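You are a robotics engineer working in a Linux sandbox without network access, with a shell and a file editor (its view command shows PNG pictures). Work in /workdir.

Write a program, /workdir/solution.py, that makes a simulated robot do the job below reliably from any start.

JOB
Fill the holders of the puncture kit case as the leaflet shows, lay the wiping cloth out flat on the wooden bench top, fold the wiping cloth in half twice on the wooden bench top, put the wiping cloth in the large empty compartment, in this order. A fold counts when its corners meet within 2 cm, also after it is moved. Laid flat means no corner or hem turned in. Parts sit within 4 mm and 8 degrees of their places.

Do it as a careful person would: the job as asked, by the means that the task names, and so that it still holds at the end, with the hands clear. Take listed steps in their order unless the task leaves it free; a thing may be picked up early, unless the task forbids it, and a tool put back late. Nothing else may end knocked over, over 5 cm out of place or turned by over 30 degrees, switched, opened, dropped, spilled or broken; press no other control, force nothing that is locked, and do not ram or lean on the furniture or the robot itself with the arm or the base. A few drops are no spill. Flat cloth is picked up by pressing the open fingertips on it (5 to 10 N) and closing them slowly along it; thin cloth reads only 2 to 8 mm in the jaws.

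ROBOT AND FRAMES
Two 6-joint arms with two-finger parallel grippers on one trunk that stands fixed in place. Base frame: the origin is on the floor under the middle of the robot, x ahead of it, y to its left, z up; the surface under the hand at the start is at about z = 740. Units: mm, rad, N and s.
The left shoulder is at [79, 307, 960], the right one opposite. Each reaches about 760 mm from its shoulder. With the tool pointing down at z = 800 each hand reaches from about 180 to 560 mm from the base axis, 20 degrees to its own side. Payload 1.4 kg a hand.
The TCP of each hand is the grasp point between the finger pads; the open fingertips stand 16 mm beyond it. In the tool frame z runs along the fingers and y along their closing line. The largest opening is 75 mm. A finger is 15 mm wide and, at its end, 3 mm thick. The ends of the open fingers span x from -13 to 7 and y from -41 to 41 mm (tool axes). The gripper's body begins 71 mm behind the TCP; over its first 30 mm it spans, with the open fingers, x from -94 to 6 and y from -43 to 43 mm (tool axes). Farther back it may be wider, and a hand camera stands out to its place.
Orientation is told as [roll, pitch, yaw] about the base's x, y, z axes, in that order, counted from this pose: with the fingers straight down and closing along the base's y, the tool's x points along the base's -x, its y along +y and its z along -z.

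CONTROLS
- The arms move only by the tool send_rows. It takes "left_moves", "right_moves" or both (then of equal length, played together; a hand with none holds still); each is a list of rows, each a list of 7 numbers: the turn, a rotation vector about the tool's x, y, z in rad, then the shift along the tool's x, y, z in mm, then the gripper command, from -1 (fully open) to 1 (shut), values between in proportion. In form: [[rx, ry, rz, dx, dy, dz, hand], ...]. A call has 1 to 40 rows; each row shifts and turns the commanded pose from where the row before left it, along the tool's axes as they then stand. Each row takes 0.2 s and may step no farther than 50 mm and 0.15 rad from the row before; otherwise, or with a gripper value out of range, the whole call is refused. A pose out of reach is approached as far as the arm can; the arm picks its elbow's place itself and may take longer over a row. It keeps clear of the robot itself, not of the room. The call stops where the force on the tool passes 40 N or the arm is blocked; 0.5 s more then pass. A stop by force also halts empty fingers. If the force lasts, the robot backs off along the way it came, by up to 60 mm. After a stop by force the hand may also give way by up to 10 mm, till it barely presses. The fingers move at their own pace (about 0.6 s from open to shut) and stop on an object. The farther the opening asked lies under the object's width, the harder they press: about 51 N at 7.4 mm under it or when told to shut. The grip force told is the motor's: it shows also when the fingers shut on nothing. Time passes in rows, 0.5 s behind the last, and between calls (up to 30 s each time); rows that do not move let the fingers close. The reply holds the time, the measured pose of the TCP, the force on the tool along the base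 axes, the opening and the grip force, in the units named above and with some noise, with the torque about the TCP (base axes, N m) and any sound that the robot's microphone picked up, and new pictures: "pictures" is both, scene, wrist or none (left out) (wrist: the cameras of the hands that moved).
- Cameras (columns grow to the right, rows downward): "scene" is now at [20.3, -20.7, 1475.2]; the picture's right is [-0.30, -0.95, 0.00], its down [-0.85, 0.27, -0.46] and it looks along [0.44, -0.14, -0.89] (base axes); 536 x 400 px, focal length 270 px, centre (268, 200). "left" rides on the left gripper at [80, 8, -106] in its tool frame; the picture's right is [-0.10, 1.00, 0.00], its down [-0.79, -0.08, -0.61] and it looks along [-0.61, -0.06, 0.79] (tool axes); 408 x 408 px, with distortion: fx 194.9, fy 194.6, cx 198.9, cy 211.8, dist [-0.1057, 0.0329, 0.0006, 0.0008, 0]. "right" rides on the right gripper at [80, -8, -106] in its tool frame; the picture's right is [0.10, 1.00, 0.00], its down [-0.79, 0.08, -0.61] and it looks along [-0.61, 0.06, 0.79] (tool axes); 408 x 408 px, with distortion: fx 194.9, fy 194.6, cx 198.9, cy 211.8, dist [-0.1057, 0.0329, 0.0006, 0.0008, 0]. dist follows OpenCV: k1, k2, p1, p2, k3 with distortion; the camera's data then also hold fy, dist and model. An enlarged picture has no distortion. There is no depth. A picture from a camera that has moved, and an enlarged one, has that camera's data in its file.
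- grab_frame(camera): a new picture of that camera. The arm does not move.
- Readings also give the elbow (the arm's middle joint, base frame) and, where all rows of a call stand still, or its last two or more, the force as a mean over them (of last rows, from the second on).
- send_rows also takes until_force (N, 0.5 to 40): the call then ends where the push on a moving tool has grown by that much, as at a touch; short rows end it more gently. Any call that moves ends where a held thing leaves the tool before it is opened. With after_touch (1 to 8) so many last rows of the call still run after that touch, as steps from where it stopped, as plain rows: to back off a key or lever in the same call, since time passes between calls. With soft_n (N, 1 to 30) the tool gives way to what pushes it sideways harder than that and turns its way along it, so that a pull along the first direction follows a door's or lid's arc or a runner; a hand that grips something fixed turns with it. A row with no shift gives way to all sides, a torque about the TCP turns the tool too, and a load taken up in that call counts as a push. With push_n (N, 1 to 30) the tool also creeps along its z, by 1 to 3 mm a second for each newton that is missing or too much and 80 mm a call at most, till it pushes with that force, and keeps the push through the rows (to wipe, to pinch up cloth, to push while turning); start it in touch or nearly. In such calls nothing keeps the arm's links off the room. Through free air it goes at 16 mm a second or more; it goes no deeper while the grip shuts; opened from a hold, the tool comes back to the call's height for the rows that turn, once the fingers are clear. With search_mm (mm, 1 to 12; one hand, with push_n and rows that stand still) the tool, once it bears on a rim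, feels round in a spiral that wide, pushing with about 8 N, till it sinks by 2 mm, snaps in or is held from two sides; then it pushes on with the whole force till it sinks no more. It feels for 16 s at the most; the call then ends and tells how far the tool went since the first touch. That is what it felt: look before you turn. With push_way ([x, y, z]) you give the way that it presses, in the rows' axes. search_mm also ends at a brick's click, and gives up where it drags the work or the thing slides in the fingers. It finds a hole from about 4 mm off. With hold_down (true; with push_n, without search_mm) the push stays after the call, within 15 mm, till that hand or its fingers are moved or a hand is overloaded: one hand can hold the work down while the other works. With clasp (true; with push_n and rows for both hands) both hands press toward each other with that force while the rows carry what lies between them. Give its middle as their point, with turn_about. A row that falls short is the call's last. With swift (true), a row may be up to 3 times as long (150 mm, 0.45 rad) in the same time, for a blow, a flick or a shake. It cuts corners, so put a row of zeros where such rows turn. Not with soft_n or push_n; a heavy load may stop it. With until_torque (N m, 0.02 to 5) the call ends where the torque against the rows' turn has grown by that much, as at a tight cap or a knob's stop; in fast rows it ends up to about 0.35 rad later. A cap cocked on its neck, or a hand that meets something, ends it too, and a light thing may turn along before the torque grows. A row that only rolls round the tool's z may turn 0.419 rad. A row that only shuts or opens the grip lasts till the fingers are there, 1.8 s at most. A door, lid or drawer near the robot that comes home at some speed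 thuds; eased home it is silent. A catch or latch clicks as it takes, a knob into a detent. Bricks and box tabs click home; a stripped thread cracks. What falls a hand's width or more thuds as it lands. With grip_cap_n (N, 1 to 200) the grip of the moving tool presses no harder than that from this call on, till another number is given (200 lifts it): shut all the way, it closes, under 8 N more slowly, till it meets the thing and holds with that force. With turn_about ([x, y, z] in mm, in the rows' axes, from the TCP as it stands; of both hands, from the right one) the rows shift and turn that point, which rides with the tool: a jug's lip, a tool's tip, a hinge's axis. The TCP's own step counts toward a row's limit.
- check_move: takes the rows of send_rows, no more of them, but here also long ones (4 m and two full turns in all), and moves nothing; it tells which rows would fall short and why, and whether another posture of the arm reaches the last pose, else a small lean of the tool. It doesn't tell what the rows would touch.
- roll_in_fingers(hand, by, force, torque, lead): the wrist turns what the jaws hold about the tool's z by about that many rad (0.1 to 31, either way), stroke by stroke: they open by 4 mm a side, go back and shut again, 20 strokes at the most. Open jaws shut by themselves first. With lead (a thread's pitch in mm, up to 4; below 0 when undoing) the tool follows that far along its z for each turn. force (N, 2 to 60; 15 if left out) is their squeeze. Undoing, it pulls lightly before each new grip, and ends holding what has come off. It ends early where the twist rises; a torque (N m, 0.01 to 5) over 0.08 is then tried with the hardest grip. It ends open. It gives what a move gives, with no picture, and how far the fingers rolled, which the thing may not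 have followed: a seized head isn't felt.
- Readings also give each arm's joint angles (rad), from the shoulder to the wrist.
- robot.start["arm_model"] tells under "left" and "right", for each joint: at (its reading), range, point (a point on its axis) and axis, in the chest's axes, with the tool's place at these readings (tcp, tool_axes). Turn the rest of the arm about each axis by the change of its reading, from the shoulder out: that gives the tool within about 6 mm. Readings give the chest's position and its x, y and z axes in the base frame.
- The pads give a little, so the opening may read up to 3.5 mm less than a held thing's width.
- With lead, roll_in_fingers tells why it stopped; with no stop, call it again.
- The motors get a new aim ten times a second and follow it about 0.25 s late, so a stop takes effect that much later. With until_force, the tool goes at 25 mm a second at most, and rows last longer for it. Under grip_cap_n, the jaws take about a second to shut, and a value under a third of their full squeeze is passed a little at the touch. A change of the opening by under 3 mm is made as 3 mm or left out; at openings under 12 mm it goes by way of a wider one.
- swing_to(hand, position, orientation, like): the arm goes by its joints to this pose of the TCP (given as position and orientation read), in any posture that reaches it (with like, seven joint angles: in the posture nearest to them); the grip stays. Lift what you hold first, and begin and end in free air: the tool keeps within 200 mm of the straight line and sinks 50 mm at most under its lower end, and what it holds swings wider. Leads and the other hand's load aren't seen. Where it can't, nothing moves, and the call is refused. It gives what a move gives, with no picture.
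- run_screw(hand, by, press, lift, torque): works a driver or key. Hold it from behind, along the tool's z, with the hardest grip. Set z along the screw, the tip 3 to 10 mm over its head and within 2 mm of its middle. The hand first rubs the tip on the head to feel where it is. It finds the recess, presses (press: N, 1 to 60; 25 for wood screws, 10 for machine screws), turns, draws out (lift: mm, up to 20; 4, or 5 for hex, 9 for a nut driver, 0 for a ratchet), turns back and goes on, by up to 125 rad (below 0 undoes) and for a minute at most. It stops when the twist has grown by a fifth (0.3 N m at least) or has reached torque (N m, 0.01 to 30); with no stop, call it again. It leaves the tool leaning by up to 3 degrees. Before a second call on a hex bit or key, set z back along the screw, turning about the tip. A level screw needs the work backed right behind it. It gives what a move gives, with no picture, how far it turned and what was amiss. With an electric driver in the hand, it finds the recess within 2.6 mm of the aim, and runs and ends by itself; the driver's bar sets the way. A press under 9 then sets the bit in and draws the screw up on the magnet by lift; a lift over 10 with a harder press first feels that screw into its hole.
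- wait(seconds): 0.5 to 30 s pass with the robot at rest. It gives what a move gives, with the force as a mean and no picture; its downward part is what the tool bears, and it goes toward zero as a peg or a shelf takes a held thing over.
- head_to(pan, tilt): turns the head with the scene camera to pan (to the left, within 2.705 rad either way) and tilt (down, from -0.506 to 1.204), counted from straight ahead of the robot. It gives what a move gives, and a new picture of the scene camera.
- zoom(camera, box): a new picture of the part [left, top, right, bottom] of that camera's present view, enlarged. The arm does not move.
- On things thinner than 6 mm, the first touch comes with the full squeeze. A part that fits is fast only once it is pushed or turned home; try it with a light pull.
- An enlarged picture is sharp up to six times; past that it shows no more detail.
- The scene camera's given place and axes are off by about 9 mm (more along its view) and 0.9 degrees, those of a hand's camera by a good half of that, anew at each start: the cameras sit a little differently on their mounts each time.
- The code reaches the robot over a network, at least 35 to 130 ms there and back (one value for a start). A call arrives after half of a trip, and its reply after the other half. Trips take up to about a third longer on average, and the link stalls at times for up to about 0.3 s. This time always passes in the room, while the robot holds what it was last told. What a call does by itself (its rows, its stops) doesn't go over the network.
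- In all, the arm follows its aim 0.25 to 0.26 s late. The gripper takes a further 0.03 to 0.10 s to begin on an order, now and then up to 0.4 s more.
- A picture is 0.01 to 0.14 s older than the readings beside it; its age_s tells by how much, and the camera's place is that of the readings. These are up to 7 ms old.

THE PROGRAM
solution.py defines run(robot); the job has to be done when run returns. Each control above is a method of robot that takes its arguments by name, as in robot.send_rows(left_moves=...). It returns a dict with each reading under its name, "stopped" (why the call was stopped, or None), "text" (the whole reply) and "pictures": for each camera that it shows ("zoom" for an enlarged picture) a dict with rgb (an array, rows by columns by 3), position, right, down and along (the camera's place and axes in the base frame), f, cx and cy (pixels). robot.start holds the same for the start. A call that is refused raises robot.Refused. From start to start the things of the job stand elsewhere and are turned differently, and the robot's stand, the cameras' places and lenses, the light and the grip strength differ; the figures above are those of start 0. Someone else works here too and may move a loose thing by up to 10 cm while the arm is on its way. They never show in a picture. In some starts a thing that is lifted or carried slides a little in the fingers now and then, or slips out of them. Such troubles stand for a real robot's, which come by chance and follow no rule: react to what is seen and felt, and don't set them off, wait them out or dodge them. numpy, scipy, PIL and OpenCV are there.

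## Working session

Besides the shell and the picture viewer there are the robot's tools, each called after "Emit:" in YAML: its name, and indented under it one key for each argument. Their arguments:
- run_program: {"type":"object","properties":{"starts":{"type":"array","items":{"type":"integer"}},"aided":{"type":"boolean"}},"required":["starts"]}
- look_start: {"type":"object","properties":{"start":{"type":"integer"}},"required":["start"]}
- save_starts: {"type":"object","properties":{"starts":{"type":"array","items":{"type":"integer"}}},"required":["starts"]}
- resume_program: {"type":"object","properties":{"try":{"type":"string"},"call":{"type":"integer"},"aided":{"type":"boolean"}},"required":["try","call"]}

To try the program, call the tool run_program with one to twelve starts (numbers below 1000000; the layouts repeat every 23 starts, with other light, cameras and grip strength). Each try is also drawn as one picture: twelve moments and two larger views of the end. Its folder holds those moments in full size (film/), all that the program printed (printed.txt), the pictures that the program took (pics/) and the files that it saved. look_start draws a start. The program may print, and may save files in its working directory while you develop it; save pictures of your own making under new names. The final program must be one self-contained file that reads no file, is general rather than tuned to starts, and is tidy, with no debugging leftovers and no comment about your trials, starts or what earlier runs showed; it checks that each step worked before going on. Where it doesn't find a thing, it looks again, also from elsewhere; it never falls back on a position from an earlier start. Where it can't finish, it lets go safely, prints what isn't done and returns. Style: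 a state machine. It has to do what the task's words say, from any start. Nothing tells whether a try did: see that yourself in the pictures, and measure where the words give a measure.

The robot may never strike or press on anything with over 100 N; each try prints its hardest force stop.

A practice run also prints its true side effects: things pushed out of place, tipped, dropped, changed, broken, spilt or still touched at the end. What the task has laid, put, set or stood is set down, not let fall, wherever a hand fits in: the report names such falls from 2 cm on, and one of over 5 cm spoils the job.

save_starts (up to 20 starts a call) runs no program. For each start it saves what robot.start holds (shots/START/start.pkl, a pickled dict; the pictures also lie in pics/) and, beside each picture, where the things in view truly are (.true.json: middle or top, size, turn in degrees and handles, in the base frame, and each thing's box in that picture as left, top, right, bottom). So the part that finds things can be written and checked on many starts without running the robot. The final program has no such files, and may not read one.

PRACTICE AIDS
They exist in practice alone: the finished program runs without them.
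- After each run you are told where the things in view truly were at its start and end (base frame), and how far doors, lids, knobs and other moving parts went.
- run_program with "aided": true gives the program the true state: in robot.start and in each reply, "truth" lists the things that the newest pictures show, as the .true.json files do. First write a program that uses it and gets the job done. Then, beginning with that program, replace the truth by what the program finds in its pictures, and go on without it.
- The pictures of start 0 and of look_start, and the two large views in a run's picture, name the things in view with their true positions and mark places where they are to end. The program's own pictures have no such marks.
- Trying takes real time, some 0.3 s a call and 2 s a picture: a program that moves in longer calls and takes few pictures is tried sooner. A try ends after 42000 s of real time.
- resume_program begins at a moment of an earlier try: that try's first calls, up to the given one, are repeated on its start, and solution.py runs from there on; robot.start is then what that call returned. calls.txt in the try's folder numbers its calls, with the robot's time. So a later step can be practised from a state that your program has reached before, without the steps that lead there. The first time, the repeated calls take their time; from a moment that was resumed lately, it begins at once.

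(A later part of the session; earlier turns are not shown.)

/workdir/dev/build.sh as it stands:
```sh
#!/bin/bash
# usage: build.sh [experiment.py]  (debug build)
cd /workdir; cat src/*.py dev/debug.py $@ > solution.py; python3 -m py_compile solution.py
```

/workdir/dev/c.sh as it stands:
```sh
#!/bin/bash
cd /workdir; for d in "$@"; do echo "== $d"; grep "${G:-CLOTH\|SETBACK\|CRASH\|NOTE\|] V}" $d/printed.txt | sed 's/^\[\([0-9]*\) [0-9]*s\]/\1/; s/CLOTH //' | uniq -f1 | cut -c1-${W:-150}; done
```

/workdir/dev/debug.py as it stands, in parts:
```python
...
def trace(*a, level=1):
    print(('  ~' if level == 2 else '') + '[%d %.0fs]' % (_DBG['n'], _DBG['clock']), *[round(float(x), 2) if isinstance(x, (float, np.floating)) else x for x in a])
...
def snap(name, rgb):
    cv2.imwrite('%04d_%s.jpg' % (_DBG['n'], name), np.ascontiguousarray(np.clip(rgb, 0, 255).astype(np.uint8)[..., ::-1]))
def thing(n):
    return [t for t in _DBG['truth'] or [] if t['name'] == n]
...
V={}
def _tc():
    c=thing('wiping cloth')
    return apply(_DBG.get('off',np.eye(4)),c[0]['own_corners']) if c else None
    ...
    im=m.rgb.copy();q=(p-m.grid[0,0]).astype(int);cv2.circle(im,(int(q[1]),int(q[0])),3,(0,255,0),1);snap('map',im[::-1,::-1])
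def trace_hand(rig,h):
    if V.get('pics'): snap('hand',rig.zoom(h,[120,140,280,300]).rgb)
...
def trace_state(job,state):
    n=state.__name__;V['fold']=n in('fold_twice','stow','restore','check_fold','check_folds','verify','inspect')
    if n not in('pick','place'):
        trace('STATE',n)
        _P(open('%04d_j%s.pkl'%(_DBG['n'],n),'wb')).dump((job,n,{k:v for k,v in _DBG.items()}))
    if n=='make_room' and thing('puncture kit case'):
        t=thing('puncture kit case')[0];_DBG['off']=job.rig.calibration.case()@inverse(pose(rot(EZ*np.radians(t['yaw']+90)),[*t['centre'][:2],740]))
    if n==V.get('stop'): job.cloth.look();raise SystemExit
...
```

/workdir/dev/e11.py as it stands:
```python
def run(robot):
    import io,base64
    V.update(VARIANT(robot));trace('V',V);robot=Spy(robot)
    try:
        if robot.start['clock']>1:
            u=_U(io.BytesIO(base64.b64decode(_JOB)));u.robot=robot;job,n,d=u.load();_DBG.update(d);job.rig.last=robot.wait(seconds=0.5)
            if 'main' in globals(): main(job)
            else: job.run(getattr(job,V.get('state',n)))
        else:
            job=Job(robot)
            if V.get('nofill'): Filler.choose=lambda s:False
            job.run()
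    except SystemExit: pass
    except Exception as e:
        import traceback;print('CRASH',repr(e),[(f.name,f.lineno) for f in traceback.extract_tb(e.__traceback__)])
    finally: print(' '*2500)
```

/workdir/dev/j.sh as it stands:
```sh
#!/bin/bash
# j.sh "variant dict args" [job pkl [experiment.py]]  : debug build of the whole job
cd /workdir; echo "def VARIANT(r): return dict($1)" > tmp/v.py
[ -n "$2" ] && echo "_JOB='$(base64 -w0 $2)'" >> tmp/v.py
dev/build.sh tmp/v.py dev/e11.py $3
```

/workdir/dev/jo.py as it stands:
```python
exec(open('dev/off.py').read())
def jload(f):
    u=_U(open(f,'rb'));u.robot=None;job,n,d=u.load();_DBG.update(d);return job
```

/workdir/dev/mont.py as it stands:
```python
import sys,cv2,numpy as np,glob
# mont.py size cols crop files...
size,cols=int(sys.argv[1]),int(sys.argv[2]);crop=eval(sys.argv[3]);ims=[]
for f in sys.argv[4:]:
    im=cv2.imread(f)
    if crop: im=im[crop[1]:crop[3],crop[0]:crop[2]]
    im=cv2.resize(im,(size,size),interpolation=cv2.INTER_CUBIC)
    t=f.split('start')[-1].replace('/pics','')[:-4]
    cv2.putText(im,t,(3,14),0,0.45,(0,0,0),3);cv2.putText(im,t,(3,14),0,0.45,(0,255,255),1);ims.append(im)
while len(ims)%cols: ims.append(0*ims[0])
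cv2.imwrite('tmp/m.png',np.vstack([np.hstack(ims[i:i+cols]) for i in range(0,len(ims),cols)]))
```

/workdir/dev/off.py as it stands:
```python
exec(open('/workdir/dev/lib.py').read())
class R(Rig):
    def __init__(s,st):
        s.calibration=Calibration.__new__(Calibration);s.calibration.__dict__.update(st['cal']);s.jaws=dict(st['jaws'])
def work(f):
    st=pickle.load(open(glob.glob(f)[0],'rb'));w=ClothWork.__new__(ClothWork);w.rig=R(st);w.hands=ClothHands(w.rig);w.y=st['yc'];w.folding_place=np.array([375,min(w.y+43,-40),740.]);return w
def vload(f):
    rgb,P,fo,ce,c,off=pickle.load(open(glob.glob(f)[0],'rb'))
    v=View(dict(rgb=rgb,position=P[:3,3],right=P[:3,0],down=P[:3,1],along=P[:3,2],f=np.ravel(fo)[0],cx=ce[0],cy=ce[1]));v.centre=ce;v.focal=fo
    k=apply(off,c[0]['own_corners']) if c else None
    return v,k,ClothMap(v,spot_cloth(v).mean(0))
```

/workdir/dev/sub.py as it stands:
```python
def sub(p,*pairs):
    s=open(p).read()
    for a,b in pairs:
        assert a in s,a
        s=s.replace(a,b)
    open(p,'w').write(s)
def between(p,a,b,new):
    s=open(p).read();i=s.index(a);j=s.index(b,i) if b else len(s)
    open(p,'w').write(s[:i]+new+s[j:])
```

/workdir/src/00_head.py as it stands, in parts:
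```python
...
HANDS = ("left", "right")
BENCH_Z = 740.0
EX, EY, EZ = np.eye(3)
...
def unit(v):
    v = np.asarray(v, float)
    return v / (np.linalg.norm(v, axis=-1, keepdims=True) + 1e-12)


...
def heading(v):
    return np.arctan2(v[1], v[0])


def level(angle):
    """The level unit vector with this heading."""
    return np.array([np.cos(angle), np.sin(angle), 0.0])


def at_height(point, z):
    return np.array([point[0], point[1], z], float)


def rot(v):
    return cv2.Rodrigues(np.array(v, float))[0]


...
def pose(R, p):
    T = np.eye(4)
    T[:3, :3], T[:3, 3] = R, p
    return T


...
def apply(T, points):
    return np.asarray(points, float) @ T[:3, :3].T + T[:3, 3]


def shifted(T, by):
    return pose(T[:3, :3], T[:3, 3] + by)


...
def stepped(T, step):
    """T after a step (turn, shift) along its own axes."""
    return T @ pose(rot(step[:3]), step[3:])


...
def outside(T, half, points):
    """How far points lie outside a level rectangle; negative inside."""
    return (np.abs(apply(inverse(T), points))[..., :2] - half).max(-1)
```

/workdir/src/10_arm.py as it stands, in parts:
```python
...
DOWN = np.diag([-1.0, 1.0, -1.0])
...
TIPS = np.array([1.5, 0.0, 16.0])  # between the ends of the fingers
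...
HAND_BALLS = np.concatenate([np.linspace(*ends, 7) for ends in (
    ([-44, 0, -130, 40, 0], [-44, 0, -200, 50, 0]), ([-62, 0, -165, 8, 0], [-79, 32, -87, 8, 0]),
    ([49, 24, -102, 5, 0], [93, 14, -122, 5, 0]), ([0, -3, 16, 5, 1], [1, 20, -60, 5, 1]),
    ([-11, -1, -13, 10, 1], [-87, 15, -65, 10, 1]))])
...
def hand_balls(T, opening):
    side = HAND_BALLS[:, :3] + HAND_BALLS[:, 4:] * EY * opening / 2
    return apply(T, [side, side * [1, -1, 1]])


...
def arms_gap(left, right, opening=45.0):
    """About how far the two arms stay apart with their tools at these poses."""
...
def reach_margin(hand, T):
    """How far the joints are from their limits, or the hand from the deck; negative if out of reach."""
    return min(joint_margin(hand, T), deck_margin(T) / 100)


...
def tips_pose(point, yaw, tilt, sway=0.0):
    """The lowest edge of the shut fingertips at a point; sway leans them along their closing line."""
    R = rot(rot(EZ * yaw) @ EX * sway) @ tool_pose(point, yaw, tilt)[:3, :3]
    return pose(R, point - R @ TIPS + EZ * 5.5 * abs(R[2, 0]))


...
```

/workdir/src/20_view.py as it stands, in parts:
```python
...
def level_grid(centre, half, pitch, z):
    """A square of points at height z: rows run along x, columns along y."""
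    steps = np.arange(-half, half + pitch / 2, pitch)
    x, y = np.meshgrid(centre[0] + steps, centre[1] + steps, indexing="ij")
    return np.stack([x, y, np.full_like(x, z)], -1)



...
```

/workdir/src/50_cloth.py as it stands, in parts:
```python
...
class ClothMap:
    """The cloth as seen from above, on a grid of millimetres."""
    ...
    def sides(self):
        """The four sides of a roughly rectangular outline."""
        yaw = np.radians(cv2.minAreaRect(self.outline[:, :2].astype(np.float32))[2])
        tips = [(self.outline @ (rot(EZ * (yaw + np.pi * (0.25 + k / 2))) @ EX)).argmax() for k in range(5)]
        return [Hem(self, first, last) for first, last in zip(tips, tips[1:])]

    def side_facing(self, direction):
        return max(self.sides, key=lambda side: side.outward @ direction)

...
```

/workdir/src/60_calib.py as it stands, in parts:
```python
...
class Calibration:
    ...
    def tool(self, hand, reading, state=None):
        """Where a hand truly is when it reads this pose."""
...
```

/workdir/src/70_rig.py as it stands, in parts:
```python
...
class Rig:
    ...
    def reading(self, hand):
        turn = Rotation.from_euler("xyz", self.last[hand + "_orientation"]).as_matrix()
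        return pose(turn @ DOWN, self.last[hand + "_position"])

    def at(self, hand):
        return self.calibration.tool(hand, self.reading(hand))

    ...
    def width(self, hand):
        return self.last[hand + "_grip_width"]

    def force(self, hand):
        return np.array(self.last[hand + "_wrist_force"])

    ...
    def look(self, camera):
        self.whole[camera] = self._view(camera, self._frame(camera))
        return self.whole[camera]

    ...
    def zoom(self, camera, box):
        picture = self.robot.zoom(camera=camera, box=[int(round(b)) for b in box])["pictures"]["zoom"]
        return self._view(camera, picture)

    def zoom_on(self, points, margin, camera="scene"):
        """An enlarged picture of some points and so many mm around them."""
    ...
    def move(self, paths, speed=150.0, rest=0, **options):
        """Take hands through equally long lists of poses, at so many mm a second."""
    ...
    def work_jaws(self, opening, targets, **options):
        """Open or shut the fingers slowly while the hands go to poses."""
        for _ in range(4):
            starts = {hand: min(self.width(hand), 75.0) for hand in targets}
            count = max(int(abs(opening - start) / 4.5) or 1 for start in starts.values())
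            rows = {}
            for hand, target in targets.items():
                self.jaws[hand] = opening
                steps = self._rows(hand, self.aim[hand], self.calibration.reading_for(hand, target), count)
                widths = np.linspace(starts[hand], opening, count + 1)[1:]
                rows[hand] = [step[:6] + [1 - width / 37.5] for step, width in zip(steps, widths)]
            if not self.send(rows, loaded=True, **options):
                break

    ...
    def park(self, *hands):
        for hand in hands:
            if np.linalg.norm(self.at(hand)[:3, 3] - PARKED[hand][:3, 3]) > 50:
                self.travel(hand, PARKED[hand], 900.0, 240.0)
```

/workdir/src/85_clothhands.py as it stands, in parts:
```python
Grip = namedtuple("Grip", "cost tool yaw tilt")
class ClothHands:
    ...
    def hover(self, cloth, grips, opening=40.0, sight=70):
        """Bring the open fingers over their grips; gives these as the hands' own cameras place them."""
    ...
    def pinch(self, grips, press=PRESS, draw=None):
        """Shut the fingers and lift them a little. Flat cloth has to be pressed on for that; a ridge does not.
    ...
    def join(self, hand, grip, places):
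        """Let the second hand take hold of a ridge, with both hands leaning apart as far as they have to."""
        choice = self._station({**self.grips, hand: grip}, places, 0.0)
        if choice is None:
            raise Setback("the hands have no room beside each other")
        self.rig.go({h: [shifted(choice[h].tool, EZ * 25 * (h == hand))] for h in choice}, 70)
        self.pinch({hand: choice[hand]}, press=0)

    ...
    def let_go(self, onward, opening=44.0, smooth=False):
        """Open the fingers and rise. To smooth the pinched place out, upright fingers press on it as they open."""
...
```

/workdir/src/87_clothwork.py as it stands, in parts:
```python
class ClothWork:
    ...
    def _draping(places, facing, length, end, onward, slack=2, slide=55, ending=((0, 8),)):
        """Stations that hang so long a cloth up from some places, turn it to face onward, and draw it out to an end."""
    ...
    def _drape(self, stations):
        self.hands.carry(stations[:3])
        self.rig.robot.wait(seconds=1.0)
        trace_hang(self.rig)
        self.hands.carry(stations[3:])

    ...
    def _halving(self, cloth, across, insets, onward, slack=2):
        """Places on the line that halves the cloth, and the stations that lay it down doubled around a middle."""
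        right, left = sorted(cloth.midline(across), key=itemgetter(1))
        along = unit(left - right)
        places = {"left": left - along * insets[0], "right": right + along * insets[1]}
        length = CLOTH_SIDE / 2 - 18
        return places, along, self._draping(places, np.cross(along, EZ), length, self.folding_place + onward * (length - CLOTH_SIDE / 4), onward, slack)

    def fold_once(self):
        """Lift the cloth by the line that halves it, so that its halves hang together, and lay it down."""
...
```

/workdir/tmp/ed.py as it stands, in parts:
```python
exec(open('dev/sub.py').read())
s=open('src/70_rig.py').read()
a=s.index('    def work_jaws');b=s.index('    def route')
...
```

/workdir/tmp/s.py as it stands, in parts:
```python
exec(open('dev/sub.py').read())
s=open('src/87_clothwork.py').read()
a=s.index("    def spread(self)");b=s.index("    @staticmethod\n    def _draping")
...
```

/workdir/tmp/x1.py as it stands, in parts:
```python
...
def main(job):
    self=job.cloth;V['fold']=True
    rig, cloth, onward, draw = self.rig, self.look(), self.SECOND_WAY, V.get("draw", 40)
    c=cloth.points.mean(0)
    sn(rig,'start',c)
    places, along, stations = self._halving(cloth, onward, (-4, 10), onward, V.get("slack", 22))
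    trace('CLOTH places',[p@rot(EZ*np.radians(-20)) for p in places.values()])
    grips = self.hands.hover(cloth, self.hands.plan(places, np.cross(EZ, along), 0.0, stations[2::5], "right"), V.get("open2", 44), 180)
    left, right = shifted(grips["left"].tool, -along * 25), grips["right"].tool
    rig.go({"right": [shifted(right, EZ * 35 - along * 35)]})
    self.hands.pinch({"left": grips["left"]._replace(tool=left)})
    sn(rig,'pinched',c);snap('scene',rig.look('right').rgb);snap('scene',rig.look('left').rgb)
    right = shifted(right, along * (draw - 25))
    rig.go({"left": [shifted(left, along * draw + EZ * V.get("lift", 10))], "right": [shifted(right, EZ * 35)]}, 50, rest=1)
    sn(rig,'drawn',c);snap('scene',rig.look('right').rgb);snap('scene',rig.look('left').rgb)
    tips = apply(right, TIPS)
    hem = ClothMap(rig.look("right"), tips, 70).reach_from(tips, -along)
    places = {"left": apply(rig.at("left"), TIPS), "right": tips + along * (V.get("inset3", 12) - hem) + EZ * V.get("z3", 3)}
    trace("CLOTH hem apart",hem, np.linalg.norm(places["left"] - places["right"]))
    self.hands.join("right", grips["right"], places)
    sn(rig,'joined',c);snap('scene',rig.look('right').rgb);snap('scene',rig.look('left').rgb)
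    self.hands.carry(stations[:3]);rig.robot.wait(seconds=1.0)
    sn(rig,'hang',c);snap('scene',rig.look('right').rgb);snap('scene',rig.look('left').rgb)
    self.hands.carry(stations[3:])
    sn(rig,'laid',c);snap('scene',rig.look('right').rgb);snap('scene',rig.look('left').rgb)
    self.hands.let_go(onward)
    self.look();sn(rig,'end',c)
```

```bash
cd /workdir && cp -r src tmp/src_070
python3 - <<'EOF'
exec(open('dev/sub.py').read())
sub('src/70_rig.py',("""            count = max(int(abs(opening - start) / 4.5) or 1 for start in starts.values())
""","""            count = max(3, *(int(abs(opening - start) / 4.5) for start in starts.values()))
"""))
EOF
cat > tmp/x3.py <<'EOF'
def sn(rig,tag,p):
    snap('scene',rig.zoom_on(p,170).rgb);tc(rig,tag,'scene');snap('scene',rig.zoom('right',[80,80,320,320]).rgb)
def tc(rig,tag,cam='right'):
    rig.robot.grab_frame(camera=cam);trace('CLOTH',tag,'|'.join('%d %d %d'%tuple(p) for p in (_tc()-[0,0,740])@rot(EZ*0.3)),thing('wiping cloth')[0]['top_z'],'tips',((apply(rig.at('right'),TIPS)-[0,0,740])@rot(EZ*0.3)).astype(int),rig.width('right'))
def under(point,yaw,tilt,sway,opening):
    T=tips_pose(point,yaw,tilt,sway)
    return shifted(T,T[:3,1]*np.sign(T[2,1])*opening/2+EZ*3.2*abs(T[2,1]))
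def flip(self):
    V['fold']=True;H=self.hands;rig=self.rig;h='right'
    cloth=self.look();c=cloth.points.mean(0)
    crease=cloth.side_facing(-EX);k=cloth.sides.index(crease)
    lines=[side.line for side in (cloth.sides*3)[k:k+5]]
    E,K,K2,E2=[at_height(p/p[2],BENCH_Z) for p in map(np.cross,lines,lines[1:])]
    trace('CLOTH EK',[(p@rot(EZ*0.3))[:2].astype(int).tolist() for p in (E,K,K2,E2)])
    u=unit(K-E);a=np.cross(EZ,u);yaw=heading(u);d=V.get('deep',22);op=V.get('op',16)
    p=E+a*d+u*6+EZ*6
    g=H.hover(cloth,{h:Grip(0,tips_pose(p,yaw-np.pi/2,0),yaw-np.pi/2,0)},44,150)
    s=apply(g[h].tool,TIPS)-p;E,K,K2=E+s,K+s,K2+s
    H.pinch(g,press=0)
    rig.move({h:[under(E+a*d+u*14+EZ*8,yaw-np.pi/2,0,0.9,0)]},60,rest=1)
    sn(rig,'swayed',c)
    rig.work_jaws(op,{h:under(E+a*d+u*14+EZ*5,yaw-np.pi/2,0,0.9,op)})
    rig.move({h:[under(E+a*d+u*20+EZ*4,yaw-np.pi/4,0.2,0.95,op),under(E+a*d+u*30+EZ*4,yaw,0.4,1.0,op)]},60,rest=1)
    sn(rig,'swung',c)
    G=K+a*d-u*V.get('fromK',45)
    rig.move({h:[under(G+EZ*4,yaw,0.4,1.0,op)]},50,rest=1)
    rig.work_jaws(0,{h:under(G+EZ*4,yaw,0.4,1.0,0)})
    sn(rig,'gripped',c)
    b=unit(K2-K);G2=G+b*(np.linalg.norm(K2-K)-2*(G-K)@b)
    path=[under((G+G2)/2+(G-G2)/2*np.cos(f)+EZ*(10+V.get('h',80)*np.sin(f)),yaw,0.4,np.clip(np.cos(f),-0.85,1),0) for f in np.linspace(0,np.pi,9)[1:]]
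    rig.move({h:path[:4]},80,rest=1);sn(rig,'top',c)
    rig.move({h:path[4:]},80,rest=1);sn(rig,'laid',c)
    rig.work_jaws(12,{h:under(G2+EZ*9,yaw,0.4,-0.85,12)});H.grips={}
    rig.move({h:[under(G2+b*35+EZ*12,yaw,0.4,-0.85,12),under(G2+b*50+EZ*50,yaw,0.4,-0.5,12)]},60)
    self.look();sn(rig,'end',c)
def main(job):
    self=job.cloth
    if not V.get('skip'):
        self.FIRST_WAY=-level(0.3);self.folding_place=np.array([420,self.y-40,BENCH_Z])
        self.fold_once();trace_state(job,job.fold_twice)
    flip(self)
EOF
dev/j.sh "tries=8" runs/067_start5/0463_jfold_once.pkl tmp/x3.py; rm tmp/m.png
```

```text
(no output)
```

Emit:
resume_program:
  try: "067_start5"
  call: 463
  aided: true

```text
start 5: the program ran to its end; ended at 702 s after 4 calls; force stops 0; side effects: none; picture: runs/071_start5/film.png
truly, at the start (base frame, mm): puncture kit case middle [438.0, -147.0, 751.0], turned -87.0 degrees; tyre lever middle [327.0, 201.0, 755.0], turned -78.0 degrees; tyre lever middle [369.0, 103.0, 755.0], turned -94.0 degrees; gas cartridge middle [371.0, 147.0, 760.0], turned -94.0 degrees; gas cartridge middle [366.0, 57.0, 760.0], turned -94.0 degrees; patch tin middle [254.0, 51.0, 760.0], turned -81.0 degrees; spoke key middle [264.0, 117.0, 757.0], turned 52.0 degrees; glue bottle middle [227.0, 219.0, 775.0], turned 13.0 degrees; wiping cloth middle [609.0, 244.0, 756.0], its own corners [[634.0, 284.0, 741.0], [673.0, 223.0, 741.0], [537.0, 170.0, 741.0], [514.0, 338.0, 734.0]], 28% lying open; wooden bench top top [590.0, -300.0, 740.0], turned -90.0 degrees; large empty compartment top [533.0, -142.0, 744.0], turned -87.0 degrees; puncture parts board middle [310.0, 129.0, 746.0], turned -94.0 degrees
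truly, at the end (base frame, mm): puncture kit case middle [410.0, -524.0, 751.0], turned -88.0 degrees; tyre lever middle [344.0, -504.0, 750.0], turned -88.0 degrees; tyre lever middle [342.0, -458.0, 750.0], turned -88.0 degrees; gas cartridge middle [343.0, -551.0, 755.0], turned -89.0 degrees; gas cartridge middle [345.0, -596.0, 755.0], turned -88.0 degrees; patch tin middle [250.0, -468.0, 755.0], turned -101.0 degrees; spoke key middle [253.0, -538.0, 752.0], turned 18.0 degrees; glue bottle middle [254.0, -597.0, 770.0], turned -19.0 degrees; wiping cloth middle [431.0, -143.0, 742.0], its own corners [[567.0, -1.0, 743.0], [564.0, -270.0, 741.0], [307.0, -282.0, 743.0], [294.0, -11.0, 742.0]], 96% lying open; wooden bench top top [590.0, -300.0, 740.0], turned -90.0 degrees; large empty compartment top [506.0, -521.0, 744.0], turned -88.0 degrees; puncture parts board middle [310.0, 129.0, 746.0], turned -94.0 degrees
```

```bash
cd /workdir && W=200 G='CLOTH\|SETBACK\|CRASH\|NOTE\|pinch\|STATE' dev/c.sh runs/071*; python3 dev/mont.py 360 4 None runs/071_start5/*scene.jpg
```

```text
== runs/071_start5
467 73 u 1.0 0.96 top 12 564 1 3|560 -267 1|303 -278 3|291 -7 2
CRASH Setback('the cloth is out of reach') [('run', 2667), ('main', 2716), ('fold_once', 2415), ('hover', 2142)][ WARN:0@0.026] global loadsave.cpp:275 findDecoder imread_('runs/071_start5/*scene.jpg'): can't open/read file: check file path/integrity
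Traceback (most recent call last):
  File "/workdir/dev/mont.py", line 7, in <module>
    im=cv2.resize(im,(size,size),interpolation=cv2.INTER_CUBIC)
cv2.error: OpenCV(4.12.0) /io/opencv/modules/imgproc/src/resize.cpp:4208: error: (-215:Assertion failed) !ssize.empty() in function 'resize'
```

View /workdir/tmp/m.png

```text
The path /workdir/tmp/m.png does not exist. Please provide a valid path.
```

```bash
cd /workdir && cat > dev/fake.py <<'EOF'
exec(open('dev/jo.py').read())
class Fake:
    class Refused(Exception): pass
    def __init__(s,rig): s.rig=rig;s.T={h:rig.reading(h) for h in HANDS};s.w={h:rig.width(h) for h in HANDS};s.reset();rig.aim=dict(s.T)
    def reset(s): s.m={'left':9,'right':9,'gap':999,'low':999};s.log=[]
    def wait(s,**k): return s.rep()
    def rep(s):
        r=dict(stopped=None,clock=0)
        for h in HANDS:
            r.update({h+'_position':s.T[h][:3,3],h+'_orientation':Rotation.from_matrix(s.T[h][:3,:3]@DOWN).as_euler('xyz'),h+'_grip_width':max(s.w[h],3.8),h+'_wrist_force':[0,0,0]})
        return r
    def send_rows(s,**k):
        n=max(len(k.get(h+'_moves',[])) for h in HANDS);m=9
        for i in range(n):
            for h in HANDS:
                if h+'_moves' in k:
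                    r=np.array(k[h+'_moves'][i]);assert np.linalg.norm(r[:3])<0.15 and np.linalg.norm(r[3:6])<50
                    s.T[h]=stepped(s.T[h],r[:6]);s.w[h]=(1-r[6])*37.5;m=min(m,reach_margin(h,s.T[h]));s.m[h]=min(s.m[h],round(reach_margin(h,s.T[h]),2))
                    s.m['low']=min(s.m['low'],int((hand_balls(s.rig.calibration.tool(h,s.T[h]),s.w[h])[...,2]-HAND_BALLS[:,3])[:,np.r_[0:21,28:35]].min()-740))
            if i%3==0: s.m['gap']=min(s.m['gap'],int(arms_gap(s.T['left'],s.T['right'])))
        s.log.append(round(m,2))
        return s.rep()
def rect(c,yaw,half):
    m=ClothMap.__new__(ClothMap);m.grid=level_grid(np.round(c[:2]),300,1.0,742.);m.mask=m.red=outside(pose(rot(EZ*yaw),at_height(c,742)),half,m.grid)<0;m.points=m.grid[m.mask];m.area=len(m.points);return m
def fake(f):
    job=jload(glob.glob(f)[0]);r=job.rig;r.robot=Fake(r);r.look=lambda *a:None
    ClothMap.shift_in=lambda *a:np.zeros(3)
    for n in ('trace_hang','trace_hand','trace_state','sn','tc'): globals()[n]=lambda *a:None
    globals()['trace']=lambda *a,level=1:level==1 and V.get('loud') and print(*a)
    def look(): r.park(*HANDS);return job.seen.pop(0) if len(job.seen)>1 else job.seen[0]
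    job.cloth.look=look
    return job
EOF
python3 - <<'EOF'
exec(open('dev/sub.py').read())
sub('src/87_clothwork.py',("""        return places, along, self._draping(places, np.cross(along, EZ), length,""","""        facing = np.cross(along, EZ)
        return places, along, self._draping(places, facing * np.sign(facing @ onward), length,"""))
EOF
cat > tmp/t.py <<'EOF'
exec(open('dev/fake.py').read());exec(open('tmp/x3.py').read())
job=fake('runs/067_start5/0463_jfold_once.pkl');w=job.cloth
job.seen=[vload('runs/067_start5/0466_v.pkl')[2],rect(np.array([420,w.y-40]),0.3,(68,138))]
main(job);print(w.y,job.rig.robot.m,job.rig.robot.log)
EOF
python3 tmp/t.py
```

```text
-146.5083187200222 {'left': 0.16, 'right': 0.15, 'gap': 44, 'low': -6} [0.21, 0.2, 0.57, 0.57, 0.57, 0.57, 0.57, 0.28, 0.35, 0.67, 0.68, 0.63, 0.16, 0.15, 0.22, 0.84, 0.87, 0.93, 0.93, 0.93, 0.9, 0.39, 0.4, 0.47, 0.46, 0.44, 0.48, 0.6, 0.6, 0.48, 0.15]
```

```bash
cd /workdir && dev/j.sh "tries=8" runs/067_start5/0463_jfold_once.pkl tmp/x3.py
```

```text
(no output)
```

Emit:
resume_program:
  try: "067_start5"
  call: 463
  aided: true

```text
start 5: the program ran to its end; ended at 778 s after 67 calls; force stops 0; side effects: none; picture: runs/072_start5/film.png
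truly, at the start (base frame, mm): puncture kit case middle [438.0, -147.0, 751.0], turned -87.0 degrees; tyre lever middle [327.0, 201.0, 755.0], turned -78.0 degrees; tyre lever middle [369.0, 103.0, 755.0], turned -94.0 degrees; gas cartridge middle [371.0, 147.0, 760.0], turned -94.0 degrees; gas cartridge middle [366.0, 57.0, 760.0], turned -94.0 degrees; patch tin middle [254.0, 51.0, 760.0], turned -81.0 degrees; spoke key middle [264.0, 117.0, 757.0], turned 52.0 degrees; glue bottle middle [227.0, 219.0, 775.0], turned 13.0 degrees; wiping cloth middle [609.0, 244.0, 756.0], its own corners [[634.0, 284.0, 741.0], [673.0, 223.0, 741.0], [537.0, 170.0, 741.0], [514.0, 338.0, 734.0]], 28% lying open; wooden bench top top [590.0, -300.0, 740.0], turned -90.0 degrees; large empty compartment top [533.0, -142.0, 744.0], turned -87.0 degrees; puncture parts board middle [310.0, 129.0, 746.0], turned -94.0 degrees
truly, at the end (base frame, mm): puncture kit case middle [410.0, -524.0, 751.0], turned -88.0 degrees; tyre lever middle [344.0, -504.0, 750.0], turned -88.0 degrees; tyre lever middle [342.0, -458.0, 750.0], turned -88.0 degrees; gas cartridge middle [343.0, -551.0, 755.0], turned -89.0 degrees; gas cartridge middle [345.0, -596.0, 755.0], turned -88.0 degrees; patch tin middle [250.0, -468.0, 755.0], turned -101.0 degrees; spoke key middle [253.0, -538.0, 752.0], turned 18.0 degrees; glue bottle middle [254.0, -597.0, 770.0], turned -19.0 degrees; wiping cloth middle [444.0, -126.0, 747.0], its own corners [[436.0, -26.0, 745.0], [539.0, -87.0, 742.0], [545.0, -89.0, 743.0], [427.0, -38.0, 741.0]], 31% lying open; wooden bench top top [590.0, -300.0, 740.0], turned -90.0 degrees; large empty compartment top [506.0, -521.0, 744.0], turned -88.0 degrees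; puncture parts board middle [310.0, 129.0, 746.0], turned -94.0 degrees
```

```bash
cd /workdir && W=200 G='CLOTH\|SETBACK\|CRASH\|NOTE\|pinch\|STATE' dev/c.sh runs/072*; python3 dev/mont.py 360 4 None runs/072_start5/*scene.jpg
```

```text
== runs/072_start5
467 73 u 1.0 0.96 top 12 564 1 3|560 -267 1|303 -278 3|291 -7 2
479 pinch left -1.56 0.16 2.0
479 pinch right -1.56 -0.08 2.1
486 STATE fold_twice
491 37 u 11.4 0.51 top 16 457 -29 5|532 -287 1|521 -302 3|445 -38 1
491 EK [[293, -437], [430, -443], [429, -162], [296, -168]]
499 pinch right -1.32 0 2.0
502 swayed 429 -163 5|426 -431 1|418 -439 1|414 -169 1 756.0 tips [ 306 -418   10] 2.0
507 swung 429 -163 5|430 -431 1|421 -438 1|414 -169 1 771.0 tips [ 323 -414   16] 16.2
512 gripped 406 -149 5|488 -406 1|482 -416 1|393 -159 1 764.0 tips [ 387 -419   15] 1.8
516 top 407 -150 5|482 -351 40|476 -381 61|395 -159 1 842.0 tips [ 384 -303   90] 1.7
520 laid 407 -149 5|483 -242 2|487 -246 3|395 -159 1 778.0 tips [ 383 -187   14] 1.7
527 23 u 15.3 0.31 top 28 433 -23 5|536 -84 2|542 -86 3|424 -35 1
527 gap 129 [[58, -20, 2], [-53, 25, -1], [-58, 29, 0], [54, -34, -2]]
529 end 407 -150 5|487 -239 2|492 -242 3|395 -159 1 768.0 tips [ 171 -389  377] 12.5
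```

View /workdir/tmp/m.png

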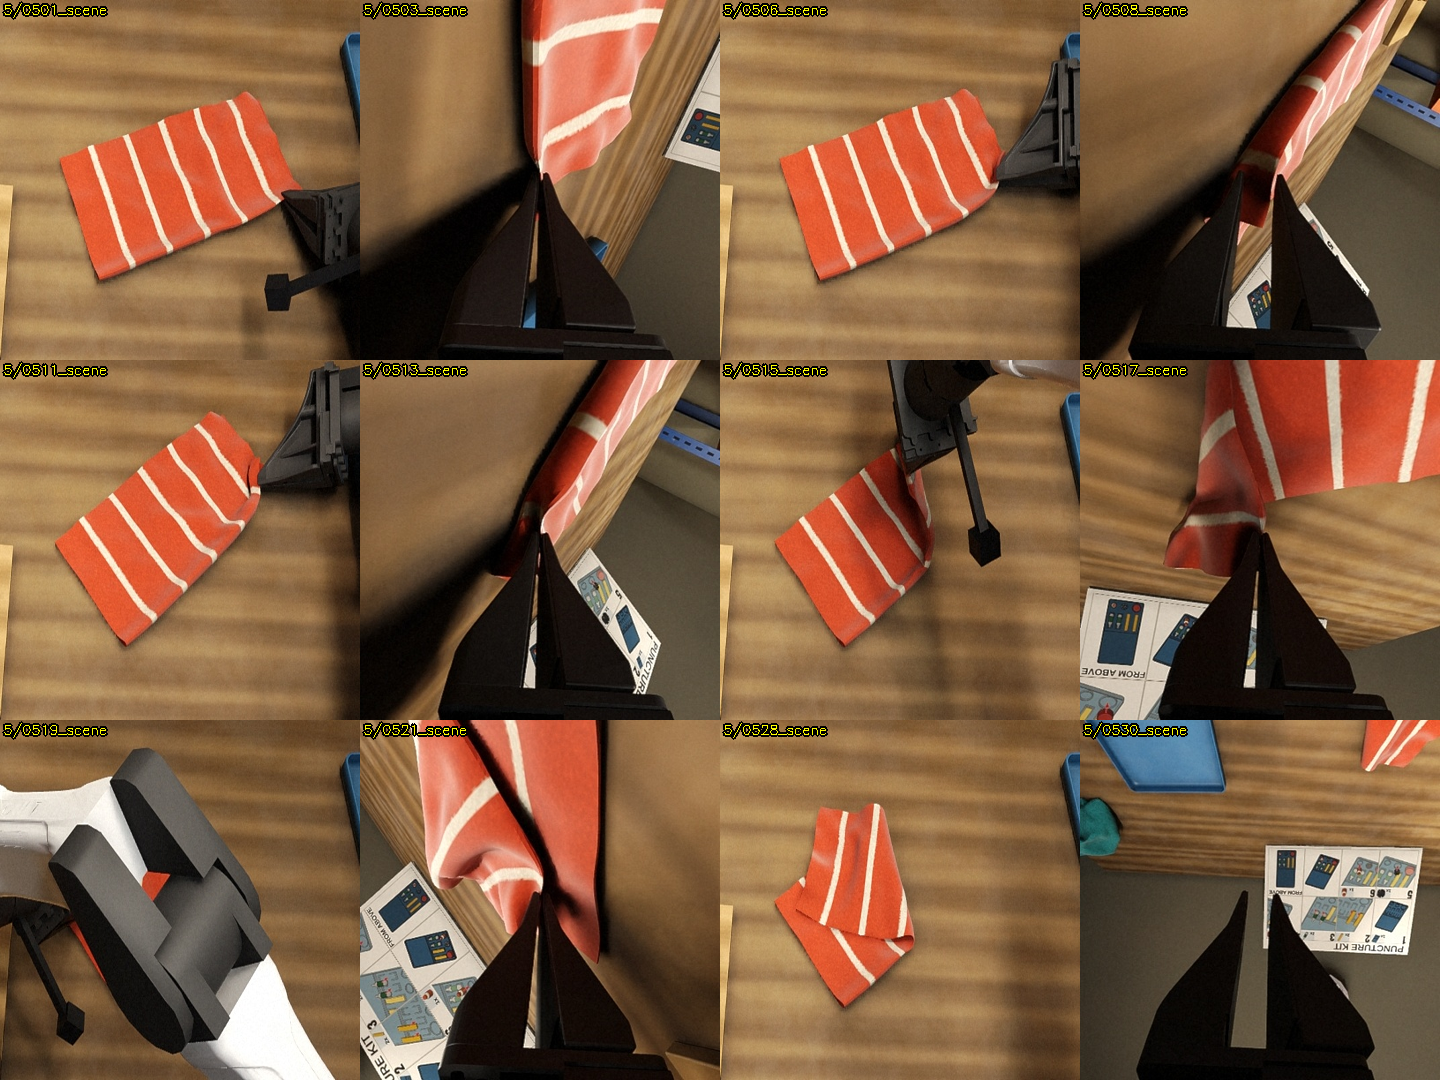

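```bash
cd /workdir && python3 - <<'EOF'
s=open('tmp/x3.py').read()
i=s.index("    rig.move({h:[under(E+a*d+u*14+EZ*8");j=s.index("def main")
s=s[:i]+'''    C=(E+E2+s)/2+u*6+EZ*10;R=np.linalg.norm(E2+s-E)/2-d;t0=heading(E-E2-s)
    def st(psi,el,r=0,sw=0): return tips_pose(C+(R-r)*(level(t0+np.radians(psi))*np.cos(np.radians(el))+EZ*np.sin(np.radians(el))),t0+np.radians(psi),np.radians(el),sw)
    for k,part in enumerate(V.get('path',[[(0,15,0),(10,35,4),(45,45,8)],[(90,40,8)],[(120,28,8),(145,15,8)],[(165,6,6),(180,2,4)]])):
        rig.move({h:[st(*p) for p in part]},80,rest=1);sn(rig,'p%d'%k,c)
    H.let_go(-u,V.get('lo',30))
    self.look();sn(rig,'end',c)
'''+s[j:]
s=s.replace(";snap('scene',rig.zoom('right',[80,80,320,320]).rgb)",";snap('scene',rig.look('right').rgb)")
open('tmp/x4.py','w').write(s)
EOF
cat > tmp/t.py <<'EOF'
exec(open('dev/fake.py').read());exec(open('tmp/x4.py').read())
job=fake('runs/072_start5/0486_jfold_twice.pkl');w=job.cloth;V['skip']=1
job.seen=[vload('runs/072_start5/0491_v.pkl')[2]]
main(job);print(w.y,job.rig.robot.m,job.rig.robot.log)
EOF
python3 tmp/t.py;  dev/j.sh "skip=1" runs/072_start5/0486_jfold_twice.pkl tmp/x4.py; rm tmp/m.png
```

```text
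-146.5083187200222 {'left': 0.16, 'right': 0.15, 'gap': 166, 'low': 25} [0.16, 0.15, 0.2, 0.81, 0.84, 0.9, 0.9, 0.9, 0.88, 0.78, 0.78, 0.89, 0.86, 0.87, 0.87, 0.75, 0.15]
```

Emit:
resume_program:
  try: "072_start5"
  call: 486
  aided: true

```text
start 5: the program ran to its end; ended at 777 s after 44 calls; force stops 0; side effects: none; picture: runs/073_start5/film.png
truly, at the start (base frame, mm): puncture kit case middle [438.0, -147.0, 751.0], turned -87.0 degrees; tyre lever middle [327.0, 201.0, 755.0], turned -78.0 degrees; tyre lever middle [369.0, 103.0, 755.0], turned -94.0 degrees; gas cartridge middle [371.0, 147.0, 760.0], turned -94.0 degrees; gas cartridge middle [366.0, 57.0, 760.0], turned -94.0 degrees; patch tin middle [254.0, 51.0, 760.0], turned -81.0 degrees; spoke key middle [264.0, 117.0, 757.0], turned 52.0 degrees; glue bottle middle [227.0, 219.0, 775.0], turned 13.0 degrees; wiping cloth middle [609.0, 244.0, 756.0], its own corners [[634.0, 284.0, 741.0], [673.0, 223.0, 741.0], [537.0, 170.0, 741.0], [514.0, 338.0, 734.0]], 28% lying open; wooden bench top top [590.0, -300.0, 740.0], turned -90.0 degrees; large empty compartment top [533.0, -142.0, 744.0], turned -87.0 degrees; puncture parts board middle [310.0, 129.0, 746.0], turned -94.0 degrees
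truly, at the end (base frame, mm): puncture kit case middle [410.0, -524.0, 751.0], turned -88.0 degrees; tyre lever middle [344.0, -504.0, 750.0], turned -88.0 degrees; tyre lever middle [342.0, -458.0, 750.0], turned -88.0 degrees; gas cartridge middle [343.0, -551.0, 755.0], turned -89.0 degrees; gas cartridge middle [345.0, -596.0, 755.0], turned -88.0 degrees; patch tin middle [250.0, -468.0, 755.0], turned -101.0 degrees; spoke key middle [253.0, -538.0, 752.0], turned 18.0 degrees; glue bottle middle [254.0, -597.0, 770.0], turned -19.0 degrees; wiping cloth middle [405.0, -124.0, 745.0], its own corners [[441.0, -26.0, 743.0], [449.0, -60.0, 755.0], [468.0, -66.0, 747.0], [431.0, -36.0, 741.0]], 29% lying open; wooden bench top top [590.0, -300.0, 740.0], turned -90.0 degrees; large empty compartment top [506.0, -521.0, 744.0], turned -88.0 degrees; puncture parts board middle [310.0, 129.0, 746.0], turned -94.0 degrees; torch middle [439.0, 694.0, 970.0], turned 1.0 degrees
```

```bash
cd /workdir && W=200 G='CLOTH\|SETBACK\|CRASH\|NOTE\|pinch\|STATE' dev/c.sh runs/073*; python3 dev/mont.py 320 4 None runs/073_start5/*scene.jpg
```

```text
== runs/073_start5
492 37 u 11.4 0.51 top 16 457 -29 5|532 -287 1|521 -302 3|445 -38 1
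492 EK [[293, -437], [430, -443], [429, -163], [296, -168]]
504 pinch right -1.32 0 2.0
507 p0 430 -165 5|409 -434 10|406 -443 12|415 -170 1 847.0 tips [ 351 -358   86] 2.0
511 p1 430 -165 5|451 -361 4|451 -384 16|415 -170 1 841.0 tips [ 378 -303   81] 2.0
515 p2 430 -165 5|455 -253 10|465 -270 1|415 -170 1 792.0 tips [ 357 -222   40] 2.1
519 p3 412 -151 3|409 -186 14|426 -197 7|399 -158 1 764.0 tips [ 304 -196   15] 2.1
527 21 u 16.0 0.29 top 24 438 -23 3|446 -57 15|465 -63 7|428 -33 1
527 gap 48 [[22, 2, -4], [-13, -3, 8], [-25, 12, 0], [16, -11, -6]]
529 end 412 -151 3|409 -186 15|425 -197 7|399 -158 1 764.0 tips [ 173 -388  374] 30.4
```

View /workdir/tmp/m.png

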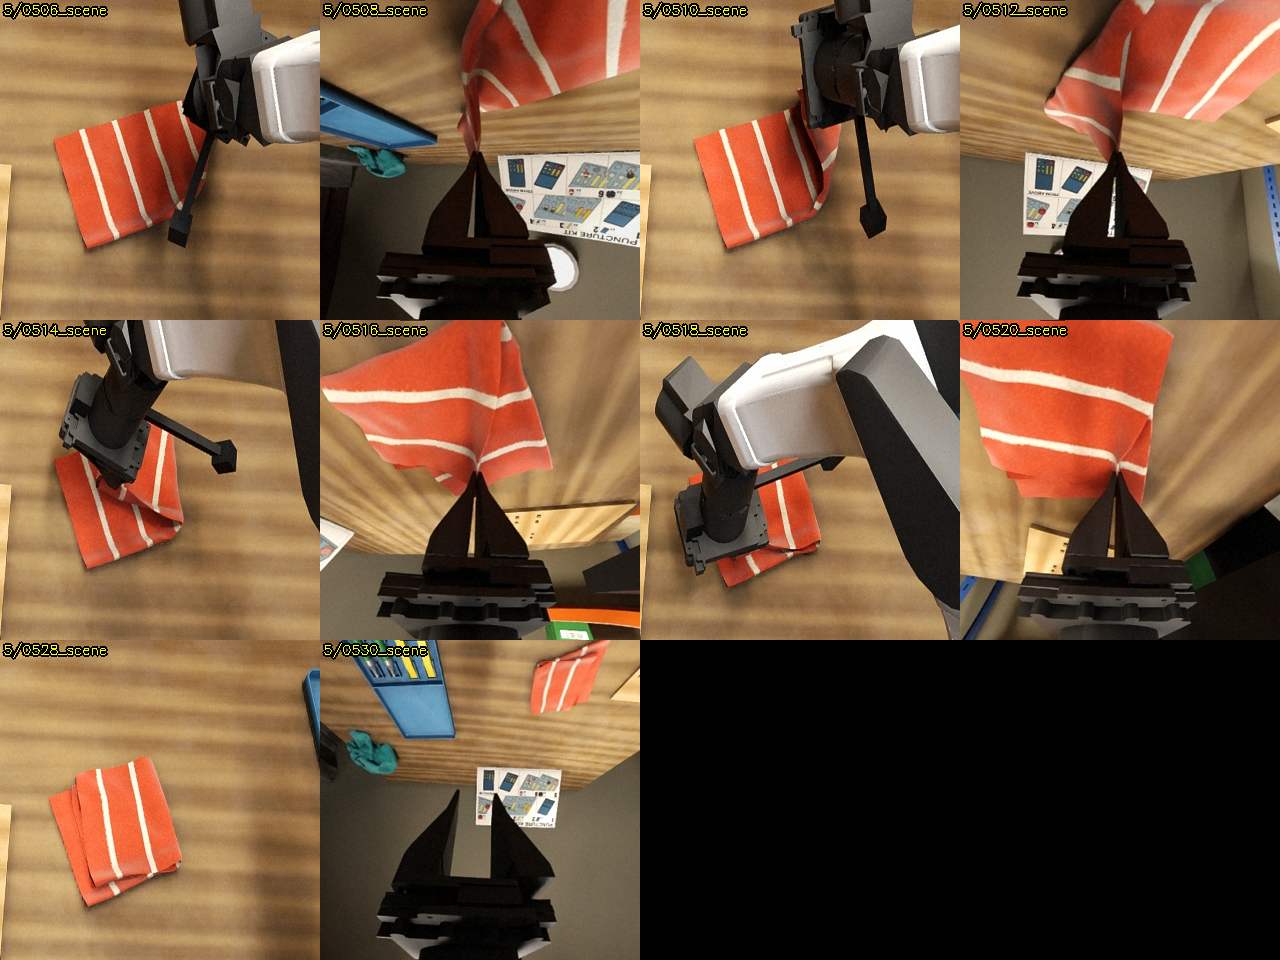

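```bash
cd /workdir
dev/j.sh "skip=1,lo=20,path=[[(0,15,0),(10,35,4),(45,48,6),(90,48,6),(120,44,4,-0.2)],[(145,35,2,-0.4)],[(162,23,0,-0.6)],[(173,11,-2,-0.8),(180,1,-3,-0.9)]]" runs/072_start5/0486_jfold_twice.pkl tmp/x4.py; rm tmp/m.png
```

```text
(no output)
```

Emit:
resume_program:
  try: "072_start5"
  call: 486
  aided: true

```text
start 5: the program ran to its end; ended at 773 s after 40 calls; force stops 0; side effects: none; picture: runs/074_start5/film.png
truly, at the start (base frame, mm): puncture kit case middle [438.0, -147.0, 751.0], turned -87.0 degrees; tyre lever middle [327.0, 201.0, 755.0], turned -78.0 degrees; tyre lever middle [369.0, 103.0, 755.0], turned -94.0 degrees; gas cartridge middle [371.0, 147.0, 760.0], turned -94.0 degrees; gas cartridge middle [366.0, 57.0, 760.0], turned -94.0 degrees; patch tin middle [254.0, 51.0, 760.0], turned -81.0 degrees; spoke key middle [264.0, 117.0, 757.0], turned 52.0 degrees; glue bottle middle [227.0, 219.0, 775.0], turned 13.0 degrees; wiping cloth middle [609.0, 244.0, 756.0], its own corners [[634.0, 284.0, 741.0], [673.0, 223.0, 741.0], [537.0, 170.0, 741.0], [514.0, 338.0, 734.0]], 28% lying open; wooden bench top top [590.0, -300.0, 740.0], turned -90.0 degrees; large empty compartment top [533.0, -142.0, 744.0], turned -87.0 degrees; puncture parts board middle [310.0, 129.0, 746.0], turned -94.0 degrees
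truly, at the end (base frame, mm): puncture kit case middle [410.0, -524.0, 751.0], turned -88.0 degrees; tyre lever middle [344.0, -504.0, 750.0], turned -88.0 degrees; tyre lever middle [342.0, -458.0, 750.0], turned -88.0 degrees; gas cartridge middle [343.0, -551.0, 755.0], turned -89.0 degrees; gas cartridge middle [345.0, -596.0, 755.0], turned -88.0 degrees; patch tin middle [250.0, -468.0, 755.0], turned -101.0 degrees; spoke key middle [253.0, -538.0, 752.0], turned 18.0 degrees; glue bottle middle [254.0, -597.0, 770.0], turned -19.0 degrees; wiping cloth middle [412.0, -123.0, 745.0], its own corners [[453.0, -33.0, 744.0], [457.0, -49.0, 748.0], [461.0, -51.0, 747.0], [448.0, -42.0, 741.0]], 27% lying open; wooden bench top top [590.0, -300.0, 740.0], turned -90.0 degrees; large empty compartment top [506.0, -521.0, 744.0], turned -88.0 degrees; puncture parts board middle [310.0, 129.0, 746.0], turned -94.0 degrees
```

```bash
cd /workdir && W=200 G='CLOTH\|SETBACK\|CRASH\|NOTE\|pinch\|STATE\|shift_in' dev/c.sh runs/074*; python3 dev/mont.py 320 5 None runs/074_start5/*scene.jpg
```

```text
== runs/074_start5
492 37 u 11.4 0.51 top 16 457 -29 5|532 -287 1|521 -302 3|445 -38 1
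492 EK [[293, -437], [430, -443], [429, -162], [296, -168]]
495 shift_in [-0.96 -1.21 -0.19  0.71] 0.77
500 pinch right -1.32 0 2.0
503 p0 431 -167 5|452 -284 10|450 -292 4|416 -170 1 850.0 tips [ 367 -268   89] 2.1
507 p1 430 -166 5|443 -232 10|449 -240 1|416 -170 1 835.0 tips [ 353 -230   78] 2.1
511 p2 430 -166 3|440 -203 6|445 -209 4|416 -170 1 807.0 tips [ 332 -206   55] 2.1
515 p3 426 -163 3|425 -179 7|428 -184 7|414 -169 1 760.0 tips [ 302 -188   13] 2.1
523 19 u 16.5 0.27 top 21 450 -30 4|454 -46 8|458 -48 7|445 -39 1
523 gap 20 [[11, 2, -1], [-6, 0, 3], [-9, 3, 2], [4, -6, -4]]
525 end 421 -162 4|420 -178 8|423 -181 7|414 -169 1 761.0 tips [ 172 -389  373] 20.4
```

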